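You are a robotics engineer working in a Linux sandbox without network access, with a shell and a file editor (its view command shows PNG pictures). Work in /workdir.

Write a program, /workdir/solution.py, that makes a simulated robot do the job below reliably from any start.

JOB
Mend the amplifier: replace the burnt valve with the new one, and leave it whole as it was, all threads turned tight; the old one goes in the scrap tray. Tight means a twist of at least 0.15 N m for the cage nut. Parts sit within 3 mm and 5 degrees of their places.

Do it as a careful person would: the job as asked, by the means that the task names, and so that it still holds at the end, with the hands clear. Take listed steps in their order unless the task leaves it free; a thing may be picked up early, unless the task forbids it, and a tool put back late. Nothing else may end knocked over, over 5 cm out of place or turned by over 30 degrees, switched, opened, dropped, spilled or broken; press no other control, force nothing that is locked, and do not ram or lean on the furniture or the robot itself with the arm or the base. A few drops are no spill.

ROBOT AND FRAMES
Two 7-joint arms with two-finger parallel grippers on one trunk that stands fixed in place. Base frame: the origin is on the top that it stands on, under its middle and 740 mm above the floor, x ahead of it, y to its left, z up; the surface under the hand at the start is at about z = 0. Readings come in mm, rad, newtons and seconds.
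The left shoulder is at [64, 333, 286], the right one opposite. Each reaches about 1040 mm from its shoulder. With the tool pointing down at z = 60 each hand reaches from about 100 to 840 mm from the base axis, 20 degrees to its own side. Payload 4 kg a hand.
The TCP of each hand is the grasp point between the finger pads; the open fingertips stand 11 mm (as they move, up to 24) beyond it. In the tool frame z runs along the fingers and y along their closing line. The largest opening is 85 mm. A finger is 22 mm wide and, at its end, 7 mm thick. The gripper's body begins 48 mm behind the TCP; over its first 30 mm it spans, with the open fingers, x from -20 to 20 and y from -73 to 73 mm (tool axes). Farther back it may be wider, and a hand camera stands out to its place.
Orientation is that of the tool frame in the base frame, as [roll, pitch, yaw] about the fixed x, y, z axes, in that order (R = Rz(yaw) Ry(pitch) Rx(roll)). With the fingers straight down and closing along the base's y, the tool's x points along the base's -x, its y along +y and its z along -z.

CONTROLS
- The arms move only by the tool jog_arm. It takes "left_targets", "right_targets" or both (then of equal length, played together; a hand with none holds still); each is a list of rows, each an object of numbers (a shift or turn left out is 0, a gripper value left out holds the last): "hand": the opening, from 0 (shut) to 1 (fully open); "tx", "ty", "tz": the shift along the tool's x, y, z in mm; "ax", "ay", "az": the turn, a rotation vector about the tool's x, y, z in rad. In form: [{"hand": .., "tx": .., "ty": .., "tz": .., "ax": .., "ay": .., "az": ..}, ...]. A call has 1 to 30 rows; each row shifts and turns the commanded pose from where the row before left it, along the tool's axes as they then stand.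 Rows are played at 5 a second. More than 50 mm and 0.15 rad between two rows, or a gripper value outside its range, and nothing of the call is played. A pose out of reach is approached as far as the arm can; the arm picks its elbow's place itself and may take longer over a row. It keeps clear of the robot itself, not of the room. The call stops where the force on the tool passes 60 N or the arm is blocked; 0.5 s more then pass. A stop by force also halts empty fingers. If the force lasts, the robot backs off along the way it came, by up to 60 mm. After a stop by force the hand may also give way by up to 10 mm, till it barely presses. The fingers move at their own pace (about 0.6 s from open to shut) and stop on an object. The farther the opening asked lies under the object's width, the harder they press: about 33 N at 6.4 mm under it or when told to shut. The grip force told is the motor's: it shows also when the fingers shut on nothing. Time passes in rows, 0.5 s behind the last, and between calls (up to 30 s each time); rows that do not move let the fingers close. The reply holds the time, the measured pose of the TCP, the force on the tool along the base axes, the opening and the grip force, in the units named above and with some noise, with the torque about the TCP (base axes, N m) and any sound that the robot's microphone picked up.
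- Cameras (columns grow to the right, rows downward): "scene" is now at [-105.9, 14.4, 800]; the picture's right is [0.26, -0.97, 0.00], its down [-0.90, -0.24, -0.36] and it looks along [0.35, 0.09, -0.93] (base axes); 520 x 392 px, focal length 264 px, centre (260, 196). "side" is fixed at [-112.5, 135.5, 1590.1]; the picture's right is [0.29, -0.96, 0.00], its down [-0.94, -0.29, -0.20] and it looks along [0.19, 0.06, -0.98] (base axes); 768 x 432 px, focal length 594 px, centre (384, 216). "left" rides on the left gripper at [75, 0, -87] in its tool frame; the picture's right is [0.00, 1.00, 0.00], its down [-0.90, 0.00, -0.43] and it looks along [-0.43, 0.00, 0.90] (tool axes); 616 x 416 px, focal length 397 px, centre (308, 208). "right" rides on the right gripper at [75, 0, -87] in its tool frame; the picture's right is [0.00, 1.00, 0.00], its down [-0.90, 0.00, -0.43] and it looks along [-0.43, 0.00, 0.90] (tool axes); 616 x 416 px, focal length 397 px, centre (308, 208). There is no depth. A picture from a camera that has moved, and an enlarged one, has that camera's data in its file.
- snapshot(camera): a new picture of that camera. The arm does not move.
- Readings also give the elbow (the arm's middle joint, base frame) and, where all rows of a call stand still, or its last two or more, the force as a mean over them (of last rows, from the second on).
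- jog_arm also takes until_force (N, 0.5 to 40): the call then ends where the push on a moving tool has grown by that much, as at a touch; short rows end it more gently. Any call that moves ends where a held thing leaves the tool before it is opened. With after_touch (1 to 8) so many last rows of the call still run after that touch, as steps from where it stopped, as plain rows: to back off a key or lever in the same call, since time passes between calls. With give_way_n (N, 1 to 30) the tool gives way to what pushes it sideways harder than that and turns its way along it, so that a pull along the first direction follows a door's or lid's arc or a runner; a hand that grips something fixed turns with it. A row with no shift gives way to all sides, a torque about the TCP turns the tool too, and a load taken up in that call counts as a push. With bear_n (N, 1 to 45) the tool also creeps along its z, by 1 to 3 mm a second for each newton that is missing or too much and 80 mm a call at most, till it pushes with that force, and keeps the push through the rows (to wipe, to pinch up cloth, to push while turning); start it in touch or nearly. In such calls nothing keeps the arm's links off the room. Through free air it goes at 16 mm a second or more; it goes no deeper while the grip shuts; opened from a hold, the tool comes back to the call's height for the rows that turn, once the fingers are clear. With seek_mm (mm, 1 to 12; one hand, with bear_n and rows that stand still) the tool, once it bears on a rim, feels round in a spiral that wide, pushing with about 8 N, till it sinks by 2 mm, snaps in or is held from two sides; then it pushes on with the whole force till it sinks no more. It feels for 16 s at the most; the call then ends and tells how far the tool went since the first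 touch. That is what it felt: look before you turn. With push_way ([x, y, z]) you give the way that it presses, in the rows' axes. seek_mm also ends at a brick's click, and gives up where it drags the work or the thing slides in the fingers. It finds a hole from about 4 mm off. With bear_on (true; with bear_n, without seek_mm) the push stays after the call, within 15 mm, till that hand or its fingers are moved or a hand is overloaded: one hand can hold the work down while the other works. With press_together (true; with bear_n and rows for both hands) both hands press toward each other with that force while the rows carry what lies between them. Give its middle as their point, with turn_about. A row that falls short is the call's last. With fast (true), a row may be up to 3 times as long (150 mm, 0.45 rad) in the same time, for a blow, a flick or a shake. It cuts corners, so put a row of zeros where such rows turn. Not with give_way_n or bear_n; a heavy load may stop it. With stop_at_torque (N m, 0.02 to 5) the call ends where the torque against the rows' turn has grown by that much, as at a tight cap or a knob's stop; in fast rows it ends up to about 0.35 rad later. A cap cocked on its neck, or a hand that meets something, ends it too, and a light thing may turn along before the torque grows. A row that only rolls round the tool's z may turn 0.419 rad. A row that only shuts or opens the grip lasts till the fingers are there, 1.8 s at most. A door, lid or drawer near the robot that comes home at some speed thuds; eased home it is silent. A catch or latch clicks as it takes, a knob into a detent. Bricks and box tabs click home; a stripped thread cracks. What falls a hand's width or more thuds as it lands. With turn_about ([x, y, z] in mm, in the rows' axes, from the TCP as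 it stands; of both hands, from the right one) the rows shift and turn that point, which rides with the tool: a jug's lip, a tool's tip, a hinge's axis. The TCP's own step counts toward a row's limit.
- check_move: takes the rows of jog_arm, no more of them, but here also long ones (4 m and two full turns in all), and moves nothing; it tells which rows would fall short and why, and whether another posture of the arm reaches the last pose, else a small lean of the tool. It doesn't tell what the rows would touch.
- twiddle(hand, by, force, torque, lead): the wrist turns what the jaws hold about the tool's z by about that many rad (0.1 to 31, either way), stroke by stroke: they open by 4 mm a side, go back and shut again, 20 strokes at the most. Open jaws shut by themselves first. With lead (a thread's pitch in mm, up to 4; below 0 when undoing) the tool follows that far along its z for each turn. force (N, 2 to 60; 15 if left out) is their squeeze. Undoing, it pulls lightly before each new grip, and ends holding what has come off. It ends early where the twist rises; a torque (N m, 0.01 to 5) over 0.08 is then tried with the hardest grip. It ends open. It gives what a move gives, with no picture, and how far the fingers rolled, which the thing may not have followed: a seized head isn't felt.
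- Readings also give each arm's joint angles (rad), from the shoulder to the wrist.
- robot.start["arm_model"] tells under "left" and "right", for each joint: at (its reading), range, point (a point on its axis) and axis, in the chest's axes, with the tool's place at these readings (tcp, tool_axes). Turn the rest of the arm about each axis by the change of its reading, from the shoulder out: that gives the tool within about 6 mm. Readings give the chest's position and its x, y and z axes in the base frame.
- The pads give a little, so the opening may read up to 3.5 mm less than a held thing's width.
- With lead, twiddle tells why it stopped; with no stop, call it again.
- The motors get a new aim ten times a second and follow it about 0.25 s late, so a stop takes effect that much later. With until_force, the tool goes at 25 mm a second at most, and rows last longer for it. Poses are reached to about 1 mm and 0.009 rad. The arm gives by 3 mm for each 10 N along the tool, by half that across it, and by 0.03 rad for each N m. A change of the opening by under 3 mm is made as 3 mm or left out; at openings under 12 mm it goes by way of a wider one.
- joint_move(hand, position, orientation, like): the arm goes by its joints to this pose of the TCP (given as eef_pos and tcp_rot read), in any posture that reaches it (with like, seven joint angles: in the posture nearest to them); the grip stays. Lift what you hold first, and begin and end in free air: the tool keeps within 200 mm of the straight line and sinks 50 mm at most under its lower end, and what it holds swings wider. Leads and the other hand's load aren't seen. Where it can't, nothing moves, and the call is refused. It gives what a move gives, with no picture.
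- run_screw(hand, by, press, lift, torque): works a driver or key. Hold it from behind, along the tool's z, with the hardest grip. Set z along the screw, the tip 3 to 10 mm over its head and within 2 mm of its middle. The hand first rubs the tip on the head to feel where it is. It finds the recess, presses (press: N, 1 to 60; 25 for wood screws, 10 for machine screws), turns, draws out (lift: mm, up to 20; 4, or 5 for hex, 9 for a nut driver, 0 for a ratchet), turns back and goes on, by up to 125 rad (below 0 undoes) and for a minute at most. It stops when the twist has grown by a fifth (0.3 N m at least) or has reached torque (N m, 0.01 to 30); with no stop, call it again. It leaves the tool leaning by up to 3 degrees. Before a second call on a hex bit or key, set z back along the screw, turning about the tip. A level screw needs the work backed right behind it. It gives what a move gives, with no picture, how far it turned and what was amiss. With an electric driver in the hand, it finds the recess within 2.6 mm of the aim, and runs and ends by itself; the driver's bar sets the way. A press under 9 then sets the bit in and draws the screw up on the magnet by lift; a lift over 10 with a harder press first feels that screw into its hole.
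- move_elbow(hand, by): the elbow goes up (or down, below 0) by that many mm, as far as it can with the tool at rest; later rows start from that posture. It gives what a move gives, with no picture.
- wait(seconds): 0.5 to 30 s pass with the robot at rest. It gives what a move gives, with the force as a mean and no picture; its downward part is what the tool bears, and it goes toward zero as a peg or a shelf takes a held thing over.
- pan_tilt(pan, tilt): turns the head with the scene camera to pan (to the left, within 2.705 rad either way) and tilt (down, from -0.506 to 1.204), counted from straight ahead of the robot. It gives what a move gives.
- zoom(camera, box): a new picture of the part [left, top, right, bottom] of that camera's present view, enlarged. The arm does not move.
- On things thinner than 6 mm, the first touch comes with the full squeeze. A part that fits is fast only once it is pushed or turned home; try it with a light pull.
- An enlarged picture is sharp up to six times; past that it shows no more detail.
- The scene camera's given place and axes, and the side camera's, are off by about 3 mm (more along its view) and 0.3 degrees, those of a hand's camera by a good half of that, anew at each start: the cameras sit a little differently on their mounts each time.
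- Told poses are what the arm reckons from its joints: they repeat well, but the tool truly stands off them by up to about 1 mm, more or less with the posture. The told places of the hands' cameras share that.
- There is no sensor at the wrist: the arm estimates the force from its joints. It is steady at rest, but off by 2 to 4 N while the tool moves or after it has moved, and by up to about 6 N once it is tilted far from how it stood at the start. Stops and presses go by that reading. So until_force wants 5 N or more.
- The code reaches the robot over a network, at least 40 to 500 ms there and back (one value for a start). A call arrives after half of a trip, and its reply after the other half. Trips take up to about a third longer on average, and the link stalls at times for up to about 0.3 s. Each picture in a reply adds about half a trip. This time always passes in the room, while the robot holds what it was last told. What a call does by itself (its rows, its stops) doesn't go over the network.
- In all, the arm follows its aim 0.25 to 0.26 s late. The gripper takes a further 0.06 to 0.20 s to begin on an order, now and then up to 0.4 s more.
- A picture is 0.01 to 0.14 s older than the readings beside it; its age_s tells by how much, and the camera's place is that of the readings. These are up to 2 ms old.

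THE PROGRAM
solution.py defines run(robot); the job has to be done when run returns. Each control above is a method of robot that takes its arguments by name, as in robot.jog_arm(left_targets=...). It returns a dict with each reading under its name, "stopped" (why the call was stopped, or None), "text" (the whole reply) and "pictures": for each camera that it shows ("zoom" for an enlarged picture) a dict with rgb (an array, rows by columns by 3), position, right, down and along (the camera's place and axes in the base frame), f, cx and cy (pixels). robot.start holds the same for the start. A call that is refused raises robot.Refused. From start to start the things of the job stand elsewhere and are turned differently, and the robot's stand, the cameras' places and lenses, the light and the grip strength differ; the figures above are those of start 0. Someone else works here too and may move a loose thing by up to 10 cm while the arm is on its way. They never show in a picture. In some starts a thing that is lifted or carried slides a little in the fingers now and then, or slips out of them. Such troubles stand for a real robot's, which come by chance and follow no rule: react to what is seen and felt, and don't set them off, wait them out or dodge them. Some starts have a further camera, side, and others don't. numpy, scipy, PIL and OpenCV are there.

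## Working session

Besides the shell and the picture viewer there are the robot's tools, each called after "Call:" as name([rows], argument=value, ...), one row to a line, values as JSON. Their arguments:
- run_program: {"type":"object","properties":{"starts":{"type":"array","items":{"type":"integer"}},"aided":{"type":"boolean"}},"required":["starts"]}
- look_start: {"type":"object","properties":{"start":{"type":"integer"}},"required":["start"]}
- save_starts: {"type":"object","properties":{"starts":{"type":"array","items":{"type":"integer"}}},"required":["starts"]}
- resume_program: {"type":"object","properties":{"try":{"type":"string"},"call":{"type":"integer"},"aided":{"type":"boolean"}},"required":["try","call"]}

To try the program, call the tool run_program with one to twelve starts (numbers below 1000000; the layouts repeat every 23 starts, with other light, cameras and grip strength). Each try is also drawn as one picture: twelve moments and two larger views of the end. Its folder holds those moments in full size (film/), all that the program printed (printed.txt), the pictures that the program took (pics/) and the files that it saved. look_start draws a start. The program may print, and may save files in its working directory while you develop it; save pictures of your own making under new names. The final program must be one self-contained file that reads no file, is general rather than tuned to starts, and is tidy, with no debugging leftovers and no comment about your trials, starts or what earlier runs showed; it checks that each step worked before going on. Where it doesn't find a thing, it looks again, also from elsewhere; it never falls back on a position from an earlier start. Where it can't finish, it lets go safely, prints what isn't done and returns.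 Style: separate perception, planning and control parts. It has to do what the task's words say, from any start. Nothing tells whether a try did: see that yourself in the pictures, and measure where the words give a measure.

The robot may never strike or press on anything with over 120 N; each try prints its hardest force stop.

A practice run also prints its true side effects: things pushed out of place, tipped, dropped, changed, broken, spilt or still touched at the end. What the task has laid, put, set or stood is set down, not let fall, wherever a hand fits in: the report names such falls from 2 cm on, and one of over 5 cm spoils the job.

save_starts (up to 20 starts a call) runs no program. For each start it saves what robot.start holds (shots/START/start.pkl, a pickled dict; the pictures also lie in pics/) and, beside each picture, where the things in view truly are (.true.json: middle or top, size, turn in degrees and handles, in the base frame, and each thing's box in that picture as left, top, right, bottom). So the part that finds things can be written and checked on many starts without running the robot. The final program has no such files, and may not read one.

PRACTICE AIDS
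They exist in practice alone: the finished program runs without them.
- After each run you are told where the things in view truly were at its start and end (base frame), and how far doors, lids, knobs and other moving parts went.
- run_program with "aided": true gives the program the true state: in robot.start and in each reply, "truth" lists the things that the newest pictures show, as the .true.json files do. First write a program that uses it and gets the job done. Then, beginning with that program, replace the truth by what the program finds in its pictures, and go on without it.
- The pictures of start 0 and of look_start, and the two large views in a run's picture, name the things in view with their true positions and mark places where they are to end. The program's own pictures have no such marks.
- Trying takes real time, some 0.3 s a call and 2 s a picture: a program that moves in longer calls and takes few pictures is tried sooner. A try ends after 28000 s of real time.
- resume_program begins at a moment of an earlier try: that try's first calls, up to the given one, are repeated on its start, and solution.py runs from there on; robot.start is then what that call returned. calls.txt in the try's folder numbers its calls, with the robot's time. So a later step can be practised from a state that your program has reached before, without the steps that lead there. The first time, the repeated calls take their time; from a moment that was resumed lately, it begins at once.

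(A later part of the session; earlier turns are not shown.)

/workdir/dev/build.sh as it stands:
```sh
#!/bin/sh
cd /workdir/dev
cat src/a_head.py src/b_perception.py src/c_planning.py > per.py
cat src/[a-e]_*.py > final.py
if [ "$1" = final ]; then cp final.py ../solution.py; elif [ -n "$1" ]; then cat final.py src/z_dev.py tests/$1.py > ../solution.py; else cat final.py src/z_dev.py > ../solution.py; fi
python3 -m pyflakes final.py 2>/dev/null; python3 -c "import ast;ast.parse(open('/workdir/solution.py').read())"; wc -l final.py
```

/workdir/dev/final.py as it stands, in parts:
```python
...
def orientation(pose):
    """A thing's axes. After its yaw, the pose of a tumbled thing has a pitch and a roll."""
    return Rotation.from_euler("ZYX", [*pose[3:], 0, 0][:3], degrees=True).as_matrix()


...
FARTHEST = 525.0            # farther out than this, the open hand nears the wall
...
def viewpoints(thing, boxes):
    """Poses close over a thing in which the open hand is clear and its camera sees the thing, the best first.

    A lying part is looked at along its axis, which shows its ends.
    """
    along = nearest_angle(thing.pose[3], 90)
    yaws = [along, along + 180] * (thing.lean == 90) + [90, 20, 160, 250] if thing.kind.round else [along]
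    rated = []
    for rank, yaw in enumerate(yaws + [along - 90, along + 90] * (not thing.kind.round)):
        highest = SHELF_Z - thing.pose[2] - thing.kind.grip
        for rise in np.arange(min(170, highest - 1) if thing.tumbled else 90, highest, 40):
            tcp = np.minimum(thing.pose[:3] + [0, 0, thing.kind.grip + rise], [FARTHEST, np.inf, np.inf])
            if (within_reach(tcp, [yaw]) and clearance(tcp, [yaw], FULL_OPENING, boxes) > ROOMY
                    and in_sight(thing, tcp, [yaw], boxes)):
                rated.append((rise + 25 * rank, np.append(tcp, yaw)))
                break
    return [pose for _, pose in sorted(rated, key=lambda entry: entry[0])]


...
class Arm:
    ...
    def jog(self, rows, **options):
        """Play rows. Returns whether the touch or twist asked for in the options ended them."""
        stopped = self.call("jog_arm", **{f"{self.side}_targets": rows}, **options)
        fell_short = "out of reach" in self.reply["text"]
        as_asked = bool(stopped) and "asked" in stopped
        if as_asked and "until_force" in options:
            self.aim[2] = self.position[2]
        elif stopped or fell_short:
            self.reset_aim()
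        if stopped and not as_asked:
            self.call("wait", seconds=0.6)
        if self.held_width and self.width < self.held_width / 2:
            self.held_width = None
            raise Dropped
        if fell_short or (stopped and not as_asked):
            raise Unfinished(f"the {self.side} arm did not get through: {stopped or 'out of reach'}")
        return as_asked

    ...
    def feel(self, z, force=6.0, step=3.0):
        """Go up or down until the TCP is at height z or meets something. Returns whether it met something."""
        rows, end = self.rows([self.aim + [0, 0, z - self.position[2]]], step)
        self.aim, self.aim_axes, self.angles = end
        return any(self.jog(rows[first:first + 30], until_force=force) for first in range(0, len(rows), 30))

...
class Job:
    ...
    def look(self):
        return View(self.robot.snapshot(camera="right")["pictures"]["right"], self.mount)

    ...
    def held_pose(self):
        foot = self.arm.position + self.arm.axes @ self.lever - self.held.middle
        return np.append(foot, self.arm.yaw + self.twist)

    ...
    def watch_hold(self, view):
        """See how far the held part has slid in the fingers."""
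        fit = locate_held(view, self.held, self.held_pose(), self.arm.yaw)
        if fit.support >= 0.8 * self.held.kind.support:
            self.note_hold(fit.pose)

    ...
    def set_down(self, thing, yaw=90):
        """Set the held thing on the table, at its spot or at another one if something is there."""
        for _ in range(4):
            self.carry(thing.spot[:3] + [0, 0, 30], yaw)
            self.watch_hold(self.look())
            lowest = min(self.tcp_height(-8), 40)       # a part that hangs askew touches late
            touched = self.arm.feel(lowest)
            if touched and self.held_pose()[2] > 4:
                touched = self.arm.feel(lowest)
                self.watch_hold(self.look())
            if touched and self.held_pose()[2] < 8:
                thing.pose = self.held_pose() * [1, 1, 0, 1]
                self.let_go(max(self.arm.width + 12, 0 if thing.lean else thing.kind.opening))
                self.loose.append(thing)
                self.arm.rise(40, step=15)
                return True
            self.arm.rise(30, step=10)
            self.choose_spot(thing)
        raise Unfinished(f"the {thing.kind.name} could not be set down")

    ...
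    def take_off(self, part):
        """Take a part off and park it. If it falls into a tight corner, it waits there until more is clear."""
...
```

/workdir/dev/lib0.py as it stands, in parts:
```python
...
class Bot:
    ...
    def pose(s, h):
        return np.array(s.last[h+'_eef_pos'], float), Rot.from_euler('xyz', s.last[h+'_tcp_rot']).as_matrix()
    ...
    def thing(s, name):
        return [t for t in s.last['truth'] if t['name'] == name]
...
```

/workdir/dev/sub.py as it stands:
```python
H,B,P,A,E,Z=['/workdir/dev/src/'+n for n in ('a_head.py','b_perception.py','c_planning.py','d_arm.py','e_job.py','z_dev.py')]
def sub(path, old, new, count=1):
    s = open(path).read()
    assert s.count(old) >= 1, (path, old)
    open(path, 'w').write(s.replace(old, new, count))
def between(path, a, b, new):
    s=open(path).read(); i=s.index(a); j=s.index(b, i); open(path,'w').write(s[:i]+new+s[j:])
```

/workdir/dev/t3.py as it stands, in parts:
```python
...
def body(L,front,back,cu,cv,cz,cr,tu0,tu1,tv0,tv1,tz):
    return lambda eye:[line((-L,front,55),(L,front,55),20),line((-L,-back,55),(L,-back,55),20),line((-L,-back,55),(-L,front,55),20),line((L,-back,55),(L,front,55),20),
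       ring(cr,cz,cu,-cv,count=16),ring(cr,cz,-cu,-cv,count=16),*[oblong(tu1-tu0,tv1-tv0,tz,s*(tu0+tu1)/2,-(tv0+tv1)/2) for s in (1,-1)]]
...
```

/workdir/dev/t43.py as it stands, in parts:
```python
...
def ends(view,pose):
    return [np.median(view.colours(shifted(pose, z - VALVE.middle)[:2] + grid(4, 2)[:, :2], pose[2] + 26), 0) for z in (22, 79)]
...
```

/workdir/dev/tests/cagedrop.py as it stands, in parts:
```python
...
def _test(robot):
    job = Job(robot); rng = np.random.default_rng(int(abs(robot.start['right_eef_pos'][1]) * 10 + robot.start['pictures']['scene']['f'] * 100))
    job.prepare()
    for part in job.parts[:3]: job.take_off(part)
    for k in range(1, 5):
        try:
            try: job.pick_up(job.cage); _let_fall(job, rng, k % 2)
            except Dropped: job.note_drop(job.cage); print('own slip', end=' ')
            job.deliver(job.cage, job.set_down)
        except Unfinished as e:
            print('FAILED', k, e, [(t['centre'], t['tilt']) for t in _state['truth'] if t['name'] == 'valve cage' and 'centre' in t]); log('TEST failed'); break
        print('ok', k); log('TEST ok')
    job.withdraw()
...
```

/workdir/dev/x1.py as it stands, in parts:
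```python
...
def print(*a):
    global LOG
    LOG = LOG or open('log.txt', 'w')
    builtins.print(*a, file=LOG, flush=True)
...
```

```bash
cd /workdir/dev && cat > e18.py <<'EOF'
from sub import *
sub(P,'''    A lying part is looked at along its axis, which shows its ends.
    """
''','''    A lying part is looked at along its axis, which shows its ends, and the toppled cage from over its body.
    """
    place, lowest = thing.pose[:3], 170 if thing.tumbled else 90
    if thing.toppled:
        place, lowest = place - orientation([*thing.pose, *thing.lean])[:, 2] * [80, 80, 0], 220
''')
sub(P,'''        for rise in np.arange(min(170, highest - 1) if thing.tumbled else 90, highest, 40):
            tcp = np.minimum(thing.pose[:3] + [0, 0, thing.kind.grip + rise], [FARTHEST, np.inf, np.inf])
''','''        for rise in np.arange(min(lowest, highest - 1) if thing.tumbled else lowest, highest, 40):
            tcp = np.minimum(place + [0, 0, thing.kind.grip + rise], [FARTHEST, np.inf, np.inf])
''')
sub(A,'''        if self.held_width and self.width < self.held_width / 2:
''','''        if self.held_width and (self.width < self.held_width / 2 or "left the tool" in (stopped or "")):
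''')
sub(E,'''            touched = self.arm.feel(lowest)
            if touched and self.held_pose()[2] > 4:
                touched = self.arm.feel(lowest)
                self.watch_hold(self.look())
            if touched and self.held_pose()[2] < 8:
''','''            if self.arm.feel(lowest) and self.held_pose()[2] > 4:
                self.arm.feel(lowest)
                self.watch_hold(self.look())
            if self.held_pose()[2] < 8:
''')
sub('tests/cagedrop.py','''    for part in job.parts[:3]: job.take_off(part)
''','''    try:
        for part in job.parts[:3]: job.take_off(part)
    except Unfinished as e:
        print('FAILED before the test', e); return
''')
EOF
python3 e18.py && ./build.sh cagedrop && awk 'length>120' final.py; cd ../runs; grep -h "left the tool" 0[45]*/log.txt | grep -o " w=[0-9.]* g=[0-9.]*" | awk '{split($1,a,"="); split($2,b,"="); k=(a[2]<3?"shut":"w"int(a[2]))" g"(b[2]>5?"high":"low"); c[k]++} END{for(k in c) print k,c[k]}'; grep -h -A1 "left the tool" 0[45]*/log.txt | grep " wait " | grep -o " w=[0-9.]*" | awk -F= '{c[int($2)]++} END{for(k in c) printf "after wait w%s:%d  ",k,c[k]}'
```

```text
1857 final.py
w7 glow 1
w67 glow 1
w6 glow 1
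shut ghigh 23
after wait w0:24  after wait w67:1  
```

Call:
run_program(starts=[4,7,9,12,13,14,15,16], aided=true)

```text
start 4: the program ran to its end; ended at 535 s after 248 calls; force stops 0; side effects: none; picture: runs/060_start4/film.png
truly, at the start (base frame, mm): amplifier chassis middle [236.0, 142.0, 94.0], turned -86.0 degrees; valve cage middle [193.0, 139.0, 128.0], turned -86.0 degrees; good valve middle [191.0, 167.0, 102.0], turned -86.0 degrees; new valve middle [208.0, -51.0, 55.0], turned -142.0 degrees; cage nut middle [186.0, 235.0, 184.0], turned -86.0 degrees; cage nut middle [200.0, 43.0, 184.0], turned -86.0 degrees; burnt valve middle [195.0, 111.0, 102.0], turned -86.0 degrees; scrap tray top [40.0, -165.0, 2.0], turned -66.0 degrees; amplifier leaflet middle [479.0, 481.0, 133.0], turned -89.0 degrees; valve stand middle [226.0, -74.0, 11.0], turned -52.0 degrees
truly, at the end (base frame, mm): amplifier chassis middle [236.0, 142.0, 94.0], turned -86.0 degrees; valve clamp middle [193.0, 139.0, 154.0], turned -86.0 degrees; valve cage middle [595.0, 74.0, 73.0], turned -82.0 degrees; good valve middle [191.0, 167.0, 102.0], turned -86.0 degrees; new valve middle [208.0, -51.0, 55.0], turned -142.0 degrees; clamp cap middle [189.0, 203.0, 155.0], turned -86.0 degrees; cage nut middle [367.0, -197.0, 8.0], turned 90.0 degrees; cage nut middle [470.0, -244.0, 8.0], turned 19.0 degrees; burnt valve middle [195.0, 111.0, 102.0], turned -86.0 degrees; scrap tray top [40.0, -165.0, 2.0], turned -66.0 degrees; valve stand middle [226.0, -74.0, 11.0], turned -52.0 degrees; scrap tray middle [40.0, -165.0, 18.0], turned -66.0 degrees; amplifier leaflet middle [479.0, 481.0, 133.0], turned -89.0 degrees
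drop [388.  26. 136.] [([453.0, 69.0, 34.0], 90)] ok 1
drop [315.  69. 180.] [([502.0, 56.0, 34.0], 90)] FAILED 2 the cage lies where the hand cannot get at it [([595.0, 74.0, 73.0], 0)]

start 7: the program ran to its end; ended at 1066 s after 416 calls; force stops 0; side effects: none; picture: runs/060_start7/film.png
truly, at the start (base frame, mm): amplifier chassis middle [181.0, 73.0, 94.0], turned -92.0 degrees; valve cage middle [138.0, 75.0, 128.0], turned -92.0 degrees; good valve middle [139.0, 103.0, 102.0], turned -92.0 degrees; new valve middle [208.0, -220.0, 55.0], turned 165.0 degrees; cage nut middle [141.0, 171.0, 184.0], turned -92.0 degrees; cage nut middle [135.0, -21.0, 184.0], turned -92.0 degrees; burnt valve middle [137.0, 47.0, 102.0], turned -92.0 degrees; scrap tray top [30.0, -180.0, 2.0], turned -93.0 degrees; amplifier leaflet middle [414.0, 362.0, 133.0], turned -93.0 degrees
truly, at the end (base frame, mm): amplifier chassis middle [181.0, 73.0, 94.0], turned -92.0 degrees; valve clamp middle [138.0, 74.0, 154.0], turned -91.0 degrees; valve cage middle [480.0, -29.0, 73.0], turned -90.0 degrees; good valve middle [139.0, 103.0, 102.0], turned -92.0 degrees; new valve middle [208.0, -220.0, 55.0], turned 165.0 degrees; clamp cap middle [140.0, 139.0, 155.0], turned -92.0 degrees; clamp cap middle [136.0, 11.0, 155.0], turned -92.0 degrees; cage nut middle [363.0, -206.0, 8.0], turned 127.0 degrees; cage nut middle [471.0, -246.0, 8.0], turned 20.0 degrees; burnt valve middle [137.0, 47.0, 102.0], turned -92.0 degrees; scrap tray top [30.0, -180.0, 2.0], turned -93.0 degrees; valve stand middle [200.0, -249.0, 11.0], turned -105.0 degrees; scrap tray middle [30.0, -180.0, 18.0], turned -93.0 degrees; amplifier leaflet middle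 [414.0, 362.0, 133.0], turned -93.0 degrees
drop [280.  30. 137.] [([186.0, 37.0, 169.0], 30)] ok 1
drop [224.  48. 206.] [([363.0, 26.0, 34.0], 90)] ok 2
drop [366.   4. 137.] [([332.0, 10.0, 73.0], 0)] ok 3
drop [195.  58. 205.] [([398.0, 17.0, 34.0], 90)] ok 4

start 9: the program ran to its end; ended at 721 s after 360 calls; force stops 0; side effects: none; picture: runs/060_start9/film.png
truly, at the start (base frame, mm): amplifier chassis middle [200.0, 134.0, 94.0], turned -91.0 degrees; valve cage middle [157.0, 135.0, 128.0], turned -91.0 degrees; new valve middle [338.0, -61.0, 55.0], turned 180.0 degrees; cage nut middle [159.0, 231.0, 184.0], turned -91.0 degrees; cage nut middle [155.0, 39.0, 184.0], turned -91.0 degrees; scrap tray top [53.0, -153.0, 2.0], turned -82.0 degrees; valve stand middle [338.0, -91.0, 11.0], turned -90.0 degrees
truly, at the end (base frame, mm): amplifier chassis middle [200.0, 134.0, 94.0], turned -91.0 degrees; valve clamp middle [157.0, 135.0, 154.0], turned -91.0 degrees; valve cage middle [491.0, -29.0, 73.0], turned -90.0 degrees; good valve middle [158.0, 163.0, 102.0], turned -91.0 degrees; new valve middle [258.0, -84.0, 15.0], turned -162.0 degrees; clamp cap middle [158.0, 199.0, 155.0], turned -91.0 degrees; clamp cap middle [156.0, 71.0, 155.0], turned -91.0 degrees; cage nut middle [335.0, -226.0, 8.0], turned 89.0 degrees; cage nut middle [471.0, -246.0, 8.0], turned 19.0 degrees; burnt valve middle [157.0, 107.0, 102.0], turned -91.0 degrees; scrap tray top [53.0, -153.0, 2.0], turned -82.0 degrees; valve stand middle [333.0, -91.0, 11.0], turned -89.0 degrees; scrap tray middle [53.0, -153.0, 18.0], turned -82.0 degrees; amplifier leaflet middle [444.0, 459.0, 133.0], turned -81.0 degrees
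drop [309.  60. 136.] [([521.0, -99.0, 34.0], 90)] ok 1
drop [361.  33. 136.] [([394.0, -3.0, 73.0], 0)] ok 2
drop [285.  71. 167.] [([206.0, 92.0, 168.0], 30)] ok 3
drop [233.  97. 204.] [([511.0, 88.0, 34.0], 90)] ok 4

start 12: the program ran to its end; ended at 817 s after 398 calls; force stops 0; side effects: none; picture: runs/060_start12/film.png
truly, at the start (base frame, mm): amplifier chassis middle [198.0, 72.0, 94.0], turned -85.0 degrees; valve cage middle [155.0, 68.0, 128.0], turned -85.0 degrees; new valve middle [189.0, -135.0, 55.0], turned -175.0 degrees; cage nut middle [147.0, 164.0, 184.0], turned -85.0 degrees; cage nut middle [163.0, -27.0, 184.0], turned -85.0 degrees; scrap tray top [49.0, -179.0, 2.0], turned -101.0 degrees; amplifier leaflet middle [455.0, 373.0, 133.0], turned -102.0 degrees; valve stand middle [192.0, -165.0, 11.0], turned -85.0 degrees
truly, at the end (base frame, mm): amplifier chassis middle [198.0, 72.0, 94.0], turned -85.0 degrees; valve clamp middle [155.0, 68.0, 154.0], turned -85.0 degrees; valve cage middle [484.0, -30.0, 73.0], turned -90.0 degrees; good valve middle [153.0, 96.0, 102.0], turned -85.0 degrees; new valve middle [189.0, -135.0, 55.0], turned -175.0 degrees; clamp cap middle [150.0, 132.0, 155.0], turned -85.0 degrees; clamp cap middle [160.0, 4.0, 155.0], turned -85.0 degrees; cage nut middle [366.0, -198.0, 8.0], turned 125.0 degrees; cage nut middle [470.0, -245.0, 8.0], turned 18.0 degrees; burnt valve middle [157.0, 40.0, 102.0], turned -85.0 degrees; scrap tray top [49.0, -179.0, 2.0], turned -101.0 degrees; valve stand middle [192.0, -165.0, 11.0], turned -85.0 degrees; scrap tray middle [49.0, -179.0, 18.0], turned -101.0 degrees
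drop [375.   3. 136.] [([397.0, 6.0, 34.0], 90)] ok 1
drop [210.  52. 204.] [([420.0, -67.0, 34.0], 90)] ok 2
drop [320.  18. 137.] [([423.0, -70.0, 34.0], 90)] ok 3
drop [265.  36. 204.] [([383.0, 13.0, 34.0], 90)] ok 4

start 13: the program ran to its end; ended at 742 s after 389 calls; force stops 0; side effects: amp cage was dropped, not set down; picture: runs/060_start13/film.png
truly, at the start (base frame, mm): amplifier chassis middle [210.0, 88.0, 94.0], turned -94.0 degrees; valve cage middle [168.0, 91.0, 128.0], turned -94.0 degrees; new valve middle [212.0, -121.0, 55.0], turned -150.0 degrees; cage nut middle [174.0, 187.0, 184.0], turned -94.0 degrees; cage nut middle [161.0, -5.0, 184.0], turned -94.0 degrees; scrap tray top [57.0, -162.0, 2.0], turned -75.0 degrees; valve stand middle [227.0, -147.0, 11.0], turned -60.0 degrees
truly, at the end (base frame, mm): amplifier chassis middle [210.0, 88.0, 94.0], turned -94.0 degrees; valve clamp middle [167.0, 91.0, 154.0], turned -94.0 degrees; valve cage middle [486.0, -30.0, 73.0], turned -90.0 degrees; good valve middle [169.0, 119.0, 102.0], turned -94.0 degrees; new valve middle [212.0, -121.0, 55.0], turned -150.0 degrees; clamp cap middle [171.0, 155.0, 155.0], turned -94.0 degrees; clamp cap middle [163.0, 27.0, 155.0], turned -94.0 degrees; cage nut middle [366.0, -199.0, 8.0], turned 92.0 degrees; cage nut middle [471.0, -245.0, 8.0], turned 20.0 degrees; burnt valve middle [166.0, 63.0, 102.0], turned -94.0 degrees; scrap tray top [57.0, -162.0, 2.0], turned -75.0 degrees; valve stand middle [227.0, -147.0, 11.0], turned -60.0 degrees; scrap tray middle [57.0, -162.0, 18.0], turned -75.0 degrees
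drop [300.  41. 141.] [([214.0, 36.0, 167.0], 30)] ok 1
drop [273.  49. 177.] [([462.0, 13.0, 34.0], 90)] ok 2
drop [299.  40. 140.] [([215.0, 46.0, 168.0], 30)] ok 3
drop [299.  40. 139.] [([358.0, 16.0, 73.0], 0)] ok 4

start 14: the program ran to its end; ended at 803 s after 405 calls; force stops 0; side effects: none; picture: runs/060_start14/film.png
truly, at the start (base frame, mm): amplifier chassis middle [197.0, 143.0, 94.0], turned -91.0 degrees; valve cage middle [154.0, 143.0, 128.0], turned -91.0 degrees; new valve middle [344.0, -45.0, 55.0], turned 167.0 degrees; cage nut middle [156.0, 239.0, 184.0], turned -91.0 degrees; cage nut middle [153.0, 47.0, 184.0], turned -91.0 degrees; scrap tray top [183.0, -127.0, 2.0], turned -96.0 degrees; valve stand middle [337.0, -74.0, 11.0], turned -103.0 degrees; amplifier leaflet middle [417.0, 397.0, 133.0], turned -89.0 degrees
truly, at the end (base frame, mm): amplifier chassis middle [197.0, 143.0, 94.0], turned -91.0 degrees; valve clamp middle [155.0, 143.0, 154.0], turned -91.0 degrees; valve cage middle [498.0, -30.0, 73.0], turned -90.0 degrees; good valve middle [155.0, 171.0, 102.0], turned -91.0 degrees; new valve middle [350.0, -192.0, 15.0], turned 129.0 degrees; clamp cap middle [155.0, 207.0, 155.0], turned -91.0 degrees; clamp cap middle [153.0, 79.0, 155.0], turned -91.0 degrees; cage nut middle [380.0, -203.0, 8.0], turned 92.0 degrees; cage nut middle [470.0, -244.0, 8.0], turned 19.0 degrees; burnt valve middle [154.0, 115.0, 102.0], turned -91.0 degrees; scrap tray top [183.0, -127.0, 2.0], turned -96.0 degrees; valve stand middle [338.0, -75.0, 11.0], turned -103.0 degrees; scrap tray middle [183.0, -127.0, 18.0], turned -96.0 degrees; amplifier leaflet middle [417.0, 397.0, 133.0],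 turned -89.0 degrees
drop [313.  63. 136.] [([522.0, -72.0, 34.0], 90)] ok 1
drop [288.  76. 163.] [([327.0, 47.0, 85.0], 8)] ok 2
drop [315.  63. 137.] [([406.0, 5.0, 51.0], 90)] ok 3
drop [288.  76. 162.] [([328.0, 66.0, 85.0], 7)] ok 4

start 15: the program ran to its end; ended at 535 s after 253 calls; force stops 0; side effects: none; picture: runs/060_start15/film.png
truly, at the start (base frame, mm): amplifier chassis middle [204.0, 78.0, 94.0], turned -90.0 degrees; valve cage middle [161.0, 78.0, 128.0], turned -90.0 degrees; new valve middle [265.0, -171.0, 55.0], turned -162.0 degrees; cage nut middle [161.0, 174.0, 184.0], turned -90.0 degrees; cage nut middle [162.0, -18.0, 184.0], turned -90.0 degrees; scrap tray top [53.0, -171.0, 2.0], turned -89.0 degrees; valve stand middle [274.0, -200.0, 11.0], turned -72.0 degrees
truly, at the end (base frame, mm): amplifier chassis middle [204.0, 78.0, 94.0], turned -90.0 degrees; valve clamp middle [161.0, 78.0, 154.0], turned -89.0 degrees; valve cage middle [552.0, -26.0, 34.0], turned -96.0 degrees; good valve middle [161.0, 106.0, 102.0], turned -90.0 degrees; new valve middle [265.0, -171.0, 55.0], turned -162.0 degrees; clamp cap middle [161.0, 142.0, 155.0], turned -90.0 degrees; clamp cap middle [162.0, 14.0, 155.0], turned -90.0 degrees; cage nut middle [475.0, -316.0, 8.0], turned 127.0 degrees; cage nut middle [470.0, -248.0, 8.0], turned 20.0 degrees; burnt valve middle [162.0, 50.0, 102.0], turned -90.0 degrees; scrap tray top [53.0, -171.0, 2.0], turned -89.0 degrees; valve stand middle [274.0, -200.0, 11.0], turned -72.0 degrees; scrap tray middle [53.0, -171.0, 18.0], turned -89.0 degrees; amplifier leaflet middle [463.0, 466.0, 133.0], turned -90.0 degrees
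drop [431. -11.  55.] [([377.0, 2.0, 73.0], 0)] ok 1
drop [187.  69. 205.] [([211.0, 44.0, 169.0], 30)] FAILED 2 the cage lies where the hand cannot get at it [([552.0, -26.0, 34.0], 90)]

start 16: the program ran to its end; ended at 1445 s after 534 calls; force stops 0; side effects: amp cage was dropped, not set down; picture: runs/060_start16/film.png
truly, at the start (base frame, mm): amplifier chassis middle [170.0, 85.0, 94.0], turned -83.0 degrees; valve cage middle [127.0, 79.0, 128.0], turned -83.0 degrees; new valve middle [337.0, -5.0, 55.0], turned 169.0 degrees; cage nut middle [115.0, 175.0, 184.0], turned -83.0 degrees; cage nut middle [140.0, -16.0, 184.0], turned -83.0 degrees; scrap tray top [39.0, -174.0, 2.0], turned -68.0 degrees; valve stand middle [331.0, -34.0, 11.0], turned -101.0 degrees; amplifier leaflet middle [401.0, 508.0, 133.0], turned -83.0 degrees
truly, at the end (base frame, mm): amplifier chassis middle [170.0, 85.0, 94.0], turned -83.0 degrees; valve clamp middle [127.0, 79.0, 154.0], turned -83.0 degrees; valve cage middle [368.0, -53.0, 52.0], turned -134.0 degrees; good valve middle [124.0, 107.0, 102.0], turned -83.0 degrees; new valve middle [394.0, 26.0, 15.0], turned 133.0 degrees; clamp cap middle [119.0, 143.0, 155.0], turned -83.0 degrees; clamp cap middle [136.0, 16.0, 155.0], turned -83.0 degrees; cage nut middle [381.0, -199.0, 8.0], turned 126.0 degrees; cage nut middle [470.0, -245.0, 8.0], turned 18.0 degrees; burnt valve middle [131.0, 52.0, 102.0], turned -83.0 degrees; scrap tray top [39.0, -174.0, 2.0], turned -68.0 degrees; valve stand middle [319.0, -12.0, 11.0], turned -110.0 degrees; amplifier leaflet middle [401.0, 508.0, 133.0], turned -83.0 degrees; scrap tray middle [39.0, -174.0, 18.0], turned -68.0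 degrees
drop [271.  36. 162.] [([185.0, 31.0, 167.0], 30)] ok 1
drop [301.  29. 136.] [([342.0, 15.0, 73.0], 0)] ok 2
drop [414.  -6. 114.] [([470.0, 18.0, 34.0], 90)] ok 3
drop [186.  63. 205.] [([375.0, -46.0, 62.0], 94)] FAILED 4 the cage could not be picked up [([368.0, -53.0, 52.0], 117)]
```

```bash
cd /workdir/runs && f() { sed -E 's/ q=\[[^]]*\]//; s/np.float64//g; s/([0-9]\.[0-9])[0-9]{2,}/\1/g; s/ Mz=[-0-9.]*//' | cut -c1-$1; }; for s in 4 15; do echo == $s; tac 060_start$s/log.txt | sed '/TEST drop/q' | tac | sed -n '/RET reach_for/,/RET set_down/p' | grep -v "check_move\|^FIT\|^CALL\|snapshot" | f 150 | head -22;  tac 060_start$s/log.txt | sed '/TEST drop/q' | tac | grep "^REC" | f 130; done; echo; for s in 13 16 12 14; do echo "== $s releases:"; awk '/^HELD cage d/{t=$NF} /^  #/{p2=p1; p1=$0} /^RET set_down/{match(p2,/p=\[[^]]*\]/); printf "%s tilt %s; ", substr(p2,RSTART,RLENGTH), t} /left the tool/{printf "LEFT; "} /TEST drop/{printf "\n  TEST: "}' 060_start$s/log.txt; echo; done
```

```text
== 4
RET reach_for Grasp[192.9 -12.   70.   85.   25.7   0.    0.   -2.1] 
  #233 [502.8] jog_arm 3 p=[567.1  70.7  68.3] F=[-0.6  0.7  0.3] w=85.1 g=0.0  
  #234 [504.6] jog_arm 6['until_force'] p=[568.6  70.9  41. ] F=[0.5 1.2 4.6] w=85.1 g=0.1  
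  #235 [505.9] jog_arm 3 p=[567.5  70.8  40.4] F=[2.3 1.5 6.4] w=85.1 g=0.2  
  #236 [507.1] jog_arm 3 p=[565.3  70.8  35.1] F=[-0.1  1.1  1.6] w=85.1 g=0.1  
  #237 [508.3] jog_arm 3 p=[566.3  69.9  39.3] F=[-2.   0.5 -0.2] w=85.1 g=0.0  
  #238 [510.0] jog_arm 1 p=[566.6  70.   39.4] F=[-1.7 -0.1 -0.6] w=69.5 g=37.8  
RET take_hold True held=[ 567.8   70.9 -105.2  102.9] lever=[-0.3  0.6  5.3]
  #239 [511.3] jog_arm 1 p=[566.4  70.1  39.3] F=[-1.  -1.5 -0.2] w=69.9 g=19.7  
  #240 [514.5] jog_arm 16 p=[567.   70.1 175.1] F=[-1.5  0.3 -1. ] w=65.9 g=0.1 stopped in row 15 (right hand): the held thing left the tool; the comm
  #241 [515.9] wait 0['seconds'] p=[566.8  69.9 174.8] F=[-1.6  0.3 -0.9] w=67.3 g=0.1  
RAISE pick_up Dropped 
  #243 [520.7] jog_arm 21 p=[500.4  96.2 289.9] F=[-0.4 -1.8  0.8] w=85.1 g=0.0  
REC pic39 cage -> [595.8  74.    0.   97.6] s=0.83 m=55 lean=0 truth-fit=[-0.8 -0.  -0. ] tilt 0
RET sightings (([595.8  74.    0.   97.6] s=0.83, 0)) 
  #246 [530.1] jog_arm 5 p=[524.8  73.8 240.2] F=[-3.   1.9 -0.7] w=85.1 g=0.0  
REC pic40 cage -> [595.6  73.8   0.   97.6] s=0.82 m=52 lean=0 truth-fit=[-0.6  0.2 -0. ] tilt 0
RET identify True 
RAISE reach_for Unreachable the cage lies where the hand cannot get at it
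RAISE pick_up Unreachable the cage lies where the hand cannot get at it
TEST failed
  #248 [535.1] jog_arm 16 p=[ 299.4 -149.7  329.4] F=[-0.4  1.9 -0.4] w=85.1 g=0.1  
REC pic38 cage -> [ 567.8   70.9 -105.2  102.9] s=0.80 m=56 lean=(-0.4, 90.1) truth-fit=[-65.8 -14.9 105.2] tilt 90
REC pic39 cage -> [595.8  74.    0.   97.6] s=0.83 m=55 lean=0 truth-fit=[-0.8 -0.  -0. ] tilt 0
REC pic40 cage -> [595.6  73.8   0.   97.6] s=0.82 m=52 lean=0 truth-fit=[-0.6  0.2 -0. ] tilt 0
== 15
RET reach_for Grasp[ 6.3  0.  70.  85.  19.   0.   0.   3.5] 
  #237 [500.7] jog_arm 3 p=[177.4  34.5 260.2] F=[-1.4 -1.5  0.6] w=85.3 g=0.1  
  #238 [501.9] jog_arm 3 p=[177.6  33.4 260.2] F=[-1.3 -1.1  0.4] w=85.3 g=0.0  
  #239 [503.0] jog_arm 3 p=[177.4  34.7 259.9] F=[-1.1 -1.6  0.2] w=85.3 g=0.0  
  #240 [504.8] jog_arm 6['until_force'] p=[177.6  34.1 230.4] F=[-0.4 -0.7  0.6] w=85.3 g=0.1  
  #241 [506.5] jog_arm 1 p=[177.5  34.3 231.2] F=[-1.8  0.9  2.3] w=70.9 g=34.5  
RET take_hold True held=[177.6  33.8  86.2 -83.7] lever=[0.1 0.5 5.5]
  #242 [507.7] jog_arm 1 p=[177.6  34.3 231.2] F=[-3.3 -0.3  2.2] w=70.9 g=22.0  
  #243 [509.5] jog_arm 6 p=[178.7  34.  260.7] F=[ 0.  -1.6 -5.2] w=70.6 g=20.4  
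  #245 [514.2] jog_arm 21 p=[484.9 -29.9 174.4] F=[ 0.3 -0.7  0.1] w=67.7 g=0.1 stopped in row 20 (right hand): the held thing left the tool; the comm
  #246 [515.3] wait 0['seconds'] p=[484.9 -29.9 174.5] F=[ 0.2 -0.6 -0.1] w=67.7 g=0.1  
RAISE set_down Dropped 
RAISE set_right Dropped 
RAISE pick_up Dropped 
  #248 [519.5] jog_arm 18 p=[484.6  -5.2 289.4] F=[ 0.  -1.9 -0.3] w=85.3 g=0.0  
REC pic43 cage -> [ 617.5  -30.8 -103.9  -96. ] s=0.73 m=52 lean=(0.5, -89.6) truth-fit=[-65.5   4.8 103.9] tilt 90
RET sightings (([ 617.5  -30.8 -103.9  -96. ] s=0.73, (0.56, -89.66))) 
  #251 [529.7] jog_arm 5 p=[525.5 -22.9 266.8] F=[-1.5 -1.1 -0.7] w=85.3 g=0.0  
REC pic44 cage -> [ 618.2  -31.5 -104.3  -96. ] s=0.87 m=66 lean=(-0.1, -88.8) truth-fit=[-66.2   5.5 104.3] tilt 90
RET identify True 
RAISE reach_for Unreachable the cage lies where the hand cannot get at it
RAISE pick_up Unreachable the cage lies where the hand cannot get at it
REC pic41 cage -> [178.   33.6  85.  -83.6] s=0.79 m=64 lean=(5.1, 28.7) truth-fit=[33.  10.4 -7. ] tilt 30
REC pic42 cage -> [177.6  33.8  86.2 -83.7] s=0.86 m=78 lean=(5.7, 29.6) truth-fit=[33.4 10.2 -8.2] tilt 30
REC pic43 cage -> [ 617.5  -30.8 -103.9  -96. ] s=0.73 m=52 lean=(0.5, -89.6) truth-fit=[-65.5   4.8 103.9] tilt 90
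REC pic44 cage -> [ 618.2  -31.5 -104.3  -96. ] s=0.87 m=66 lean=(-0.1, -88.8) truth-fit=[-66.2   5.5 104.3] tilt 90

== 13 releases:
p=[ 469.9 -245.6   27.7] tilt ; p=[ 365.6 -199.4   26.9] tilt ; p=[486.1 -29.4 150. ] tilt 0; 
  TEST: p=[484.6 -27.  146.6] tilt 10; p=[487.  -29.7 150.2] tilt 0; 
  TEST: p=[485.9 -29.5 144.4] tilt 4; p=[485.2 -29.7 149.6] tilt 0; 
  TEST: p=[485.3 -27.8 146.6] tilt 14; p=[486.1 -28.5 150.5] tilt 0; 
  TEST: p=[484.8 -29.1 149.9] tilt 0; 
== 16 releases:
p=[ 470.7 -243.6   26.9] tilt ; p=[ 381.5 -198.6   26.6] tilt ; p=[500.9 -29.  149.9] tilt 0; 
  TEST: p=[500.5 -27.1 149.3] tilt 11; p=[500.2 -29.3 149.9] tilt 0; 
  TEST: p=[498.2 -29.1 150. ] tilt 0; 
  TEST: p=[499.8 -29.6 149.2] tilt 5; p=[499.5 -30.8 150.1] tilt 0; 
  TEST: 
== 12 releases:
p=[ 470.  -245.1   26.6] tilt ; p=[ 366.3 -197.5   27.8] tilt ; p=[484.8 -29.9 150.3] tilt 0; 
  TEST: p=[485.  -30.7 145.7] tilt 3; p=[485.5 -29.1 150.8] tilt 0; 
  TEST: p=[484.7 -28.4 144.8] tilt 2; p=[485.1 -29.6 150.3] tilt 0; 
  TEST: p=[485.6 -30.3 142.2] tilt 1; p=[485.3 -29.5 149.3] tilt 0; 
  TEST: p=[485.  -29.6 144. ] tilt 1; p=[484.2 -29.4 149.5] tilt 0; 
== 14 releases:
p=[ 470.3 -243.3   27. ] tilt ; p=[ 379.4 -200.9   28.2] tilt ; p=[501.  -30.1 149.7] tilt 0; 
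  TEST: p=[500.2 -29.6 145.7] tilt 7; p=[499.8 -28.9 149.6] tilt 0; 
  TEST: p=[500.1 -29.7 165. ] tilt 0; p=[498.8 -29.3 149.7] tilt 0; 
  TEST: LEFT; p=[499.7 -30.2 150.5] tilt 1; p=[499.8 -29.9 150.1] tilt 0; 
  TEST: p=[500.9 -30.7 145.9] tilt 0; p=[498.3 -29.7 150.2] tilt 0; 
```

```bash
cd /workdir/dev; cat build.sh; wc -l src/*; ls ..; ls old | tail -20
```

```text
#!/bin/sh
cd /workdir/dev
cat src/a_head.py src/b_perception.py src/c_planning.py > per.py
cat src/[a-e]_*.py > final.py
if [ "$1" = final ]; then cp final.py ../solution.py; elif [ -n "$1" ]; then cat final.py src/z_dev.py tests/$1.py > ../solution.py; else cat final.py src/z_dev.py > ../solution.py; fi
python3 -m pyflakes final.py 2>/dev/null; python3 -c "import ast;ast.parse(open('/workdir/solution.py').read())"; wc -l final.py
  294 src/a_head.py
  373 src/b_perception.py
  332 src/c_planning.py
  188 src/d_arm.py
  670 src/e_job.py
   85 src/z_dev.py
 1942 total
dev
pics
runs
shots
solution.py
start0
solution_051.py
solution_056.py
src_027
src_039
src_043pre
src_047
src_050
src_053
src_054
src_056
```

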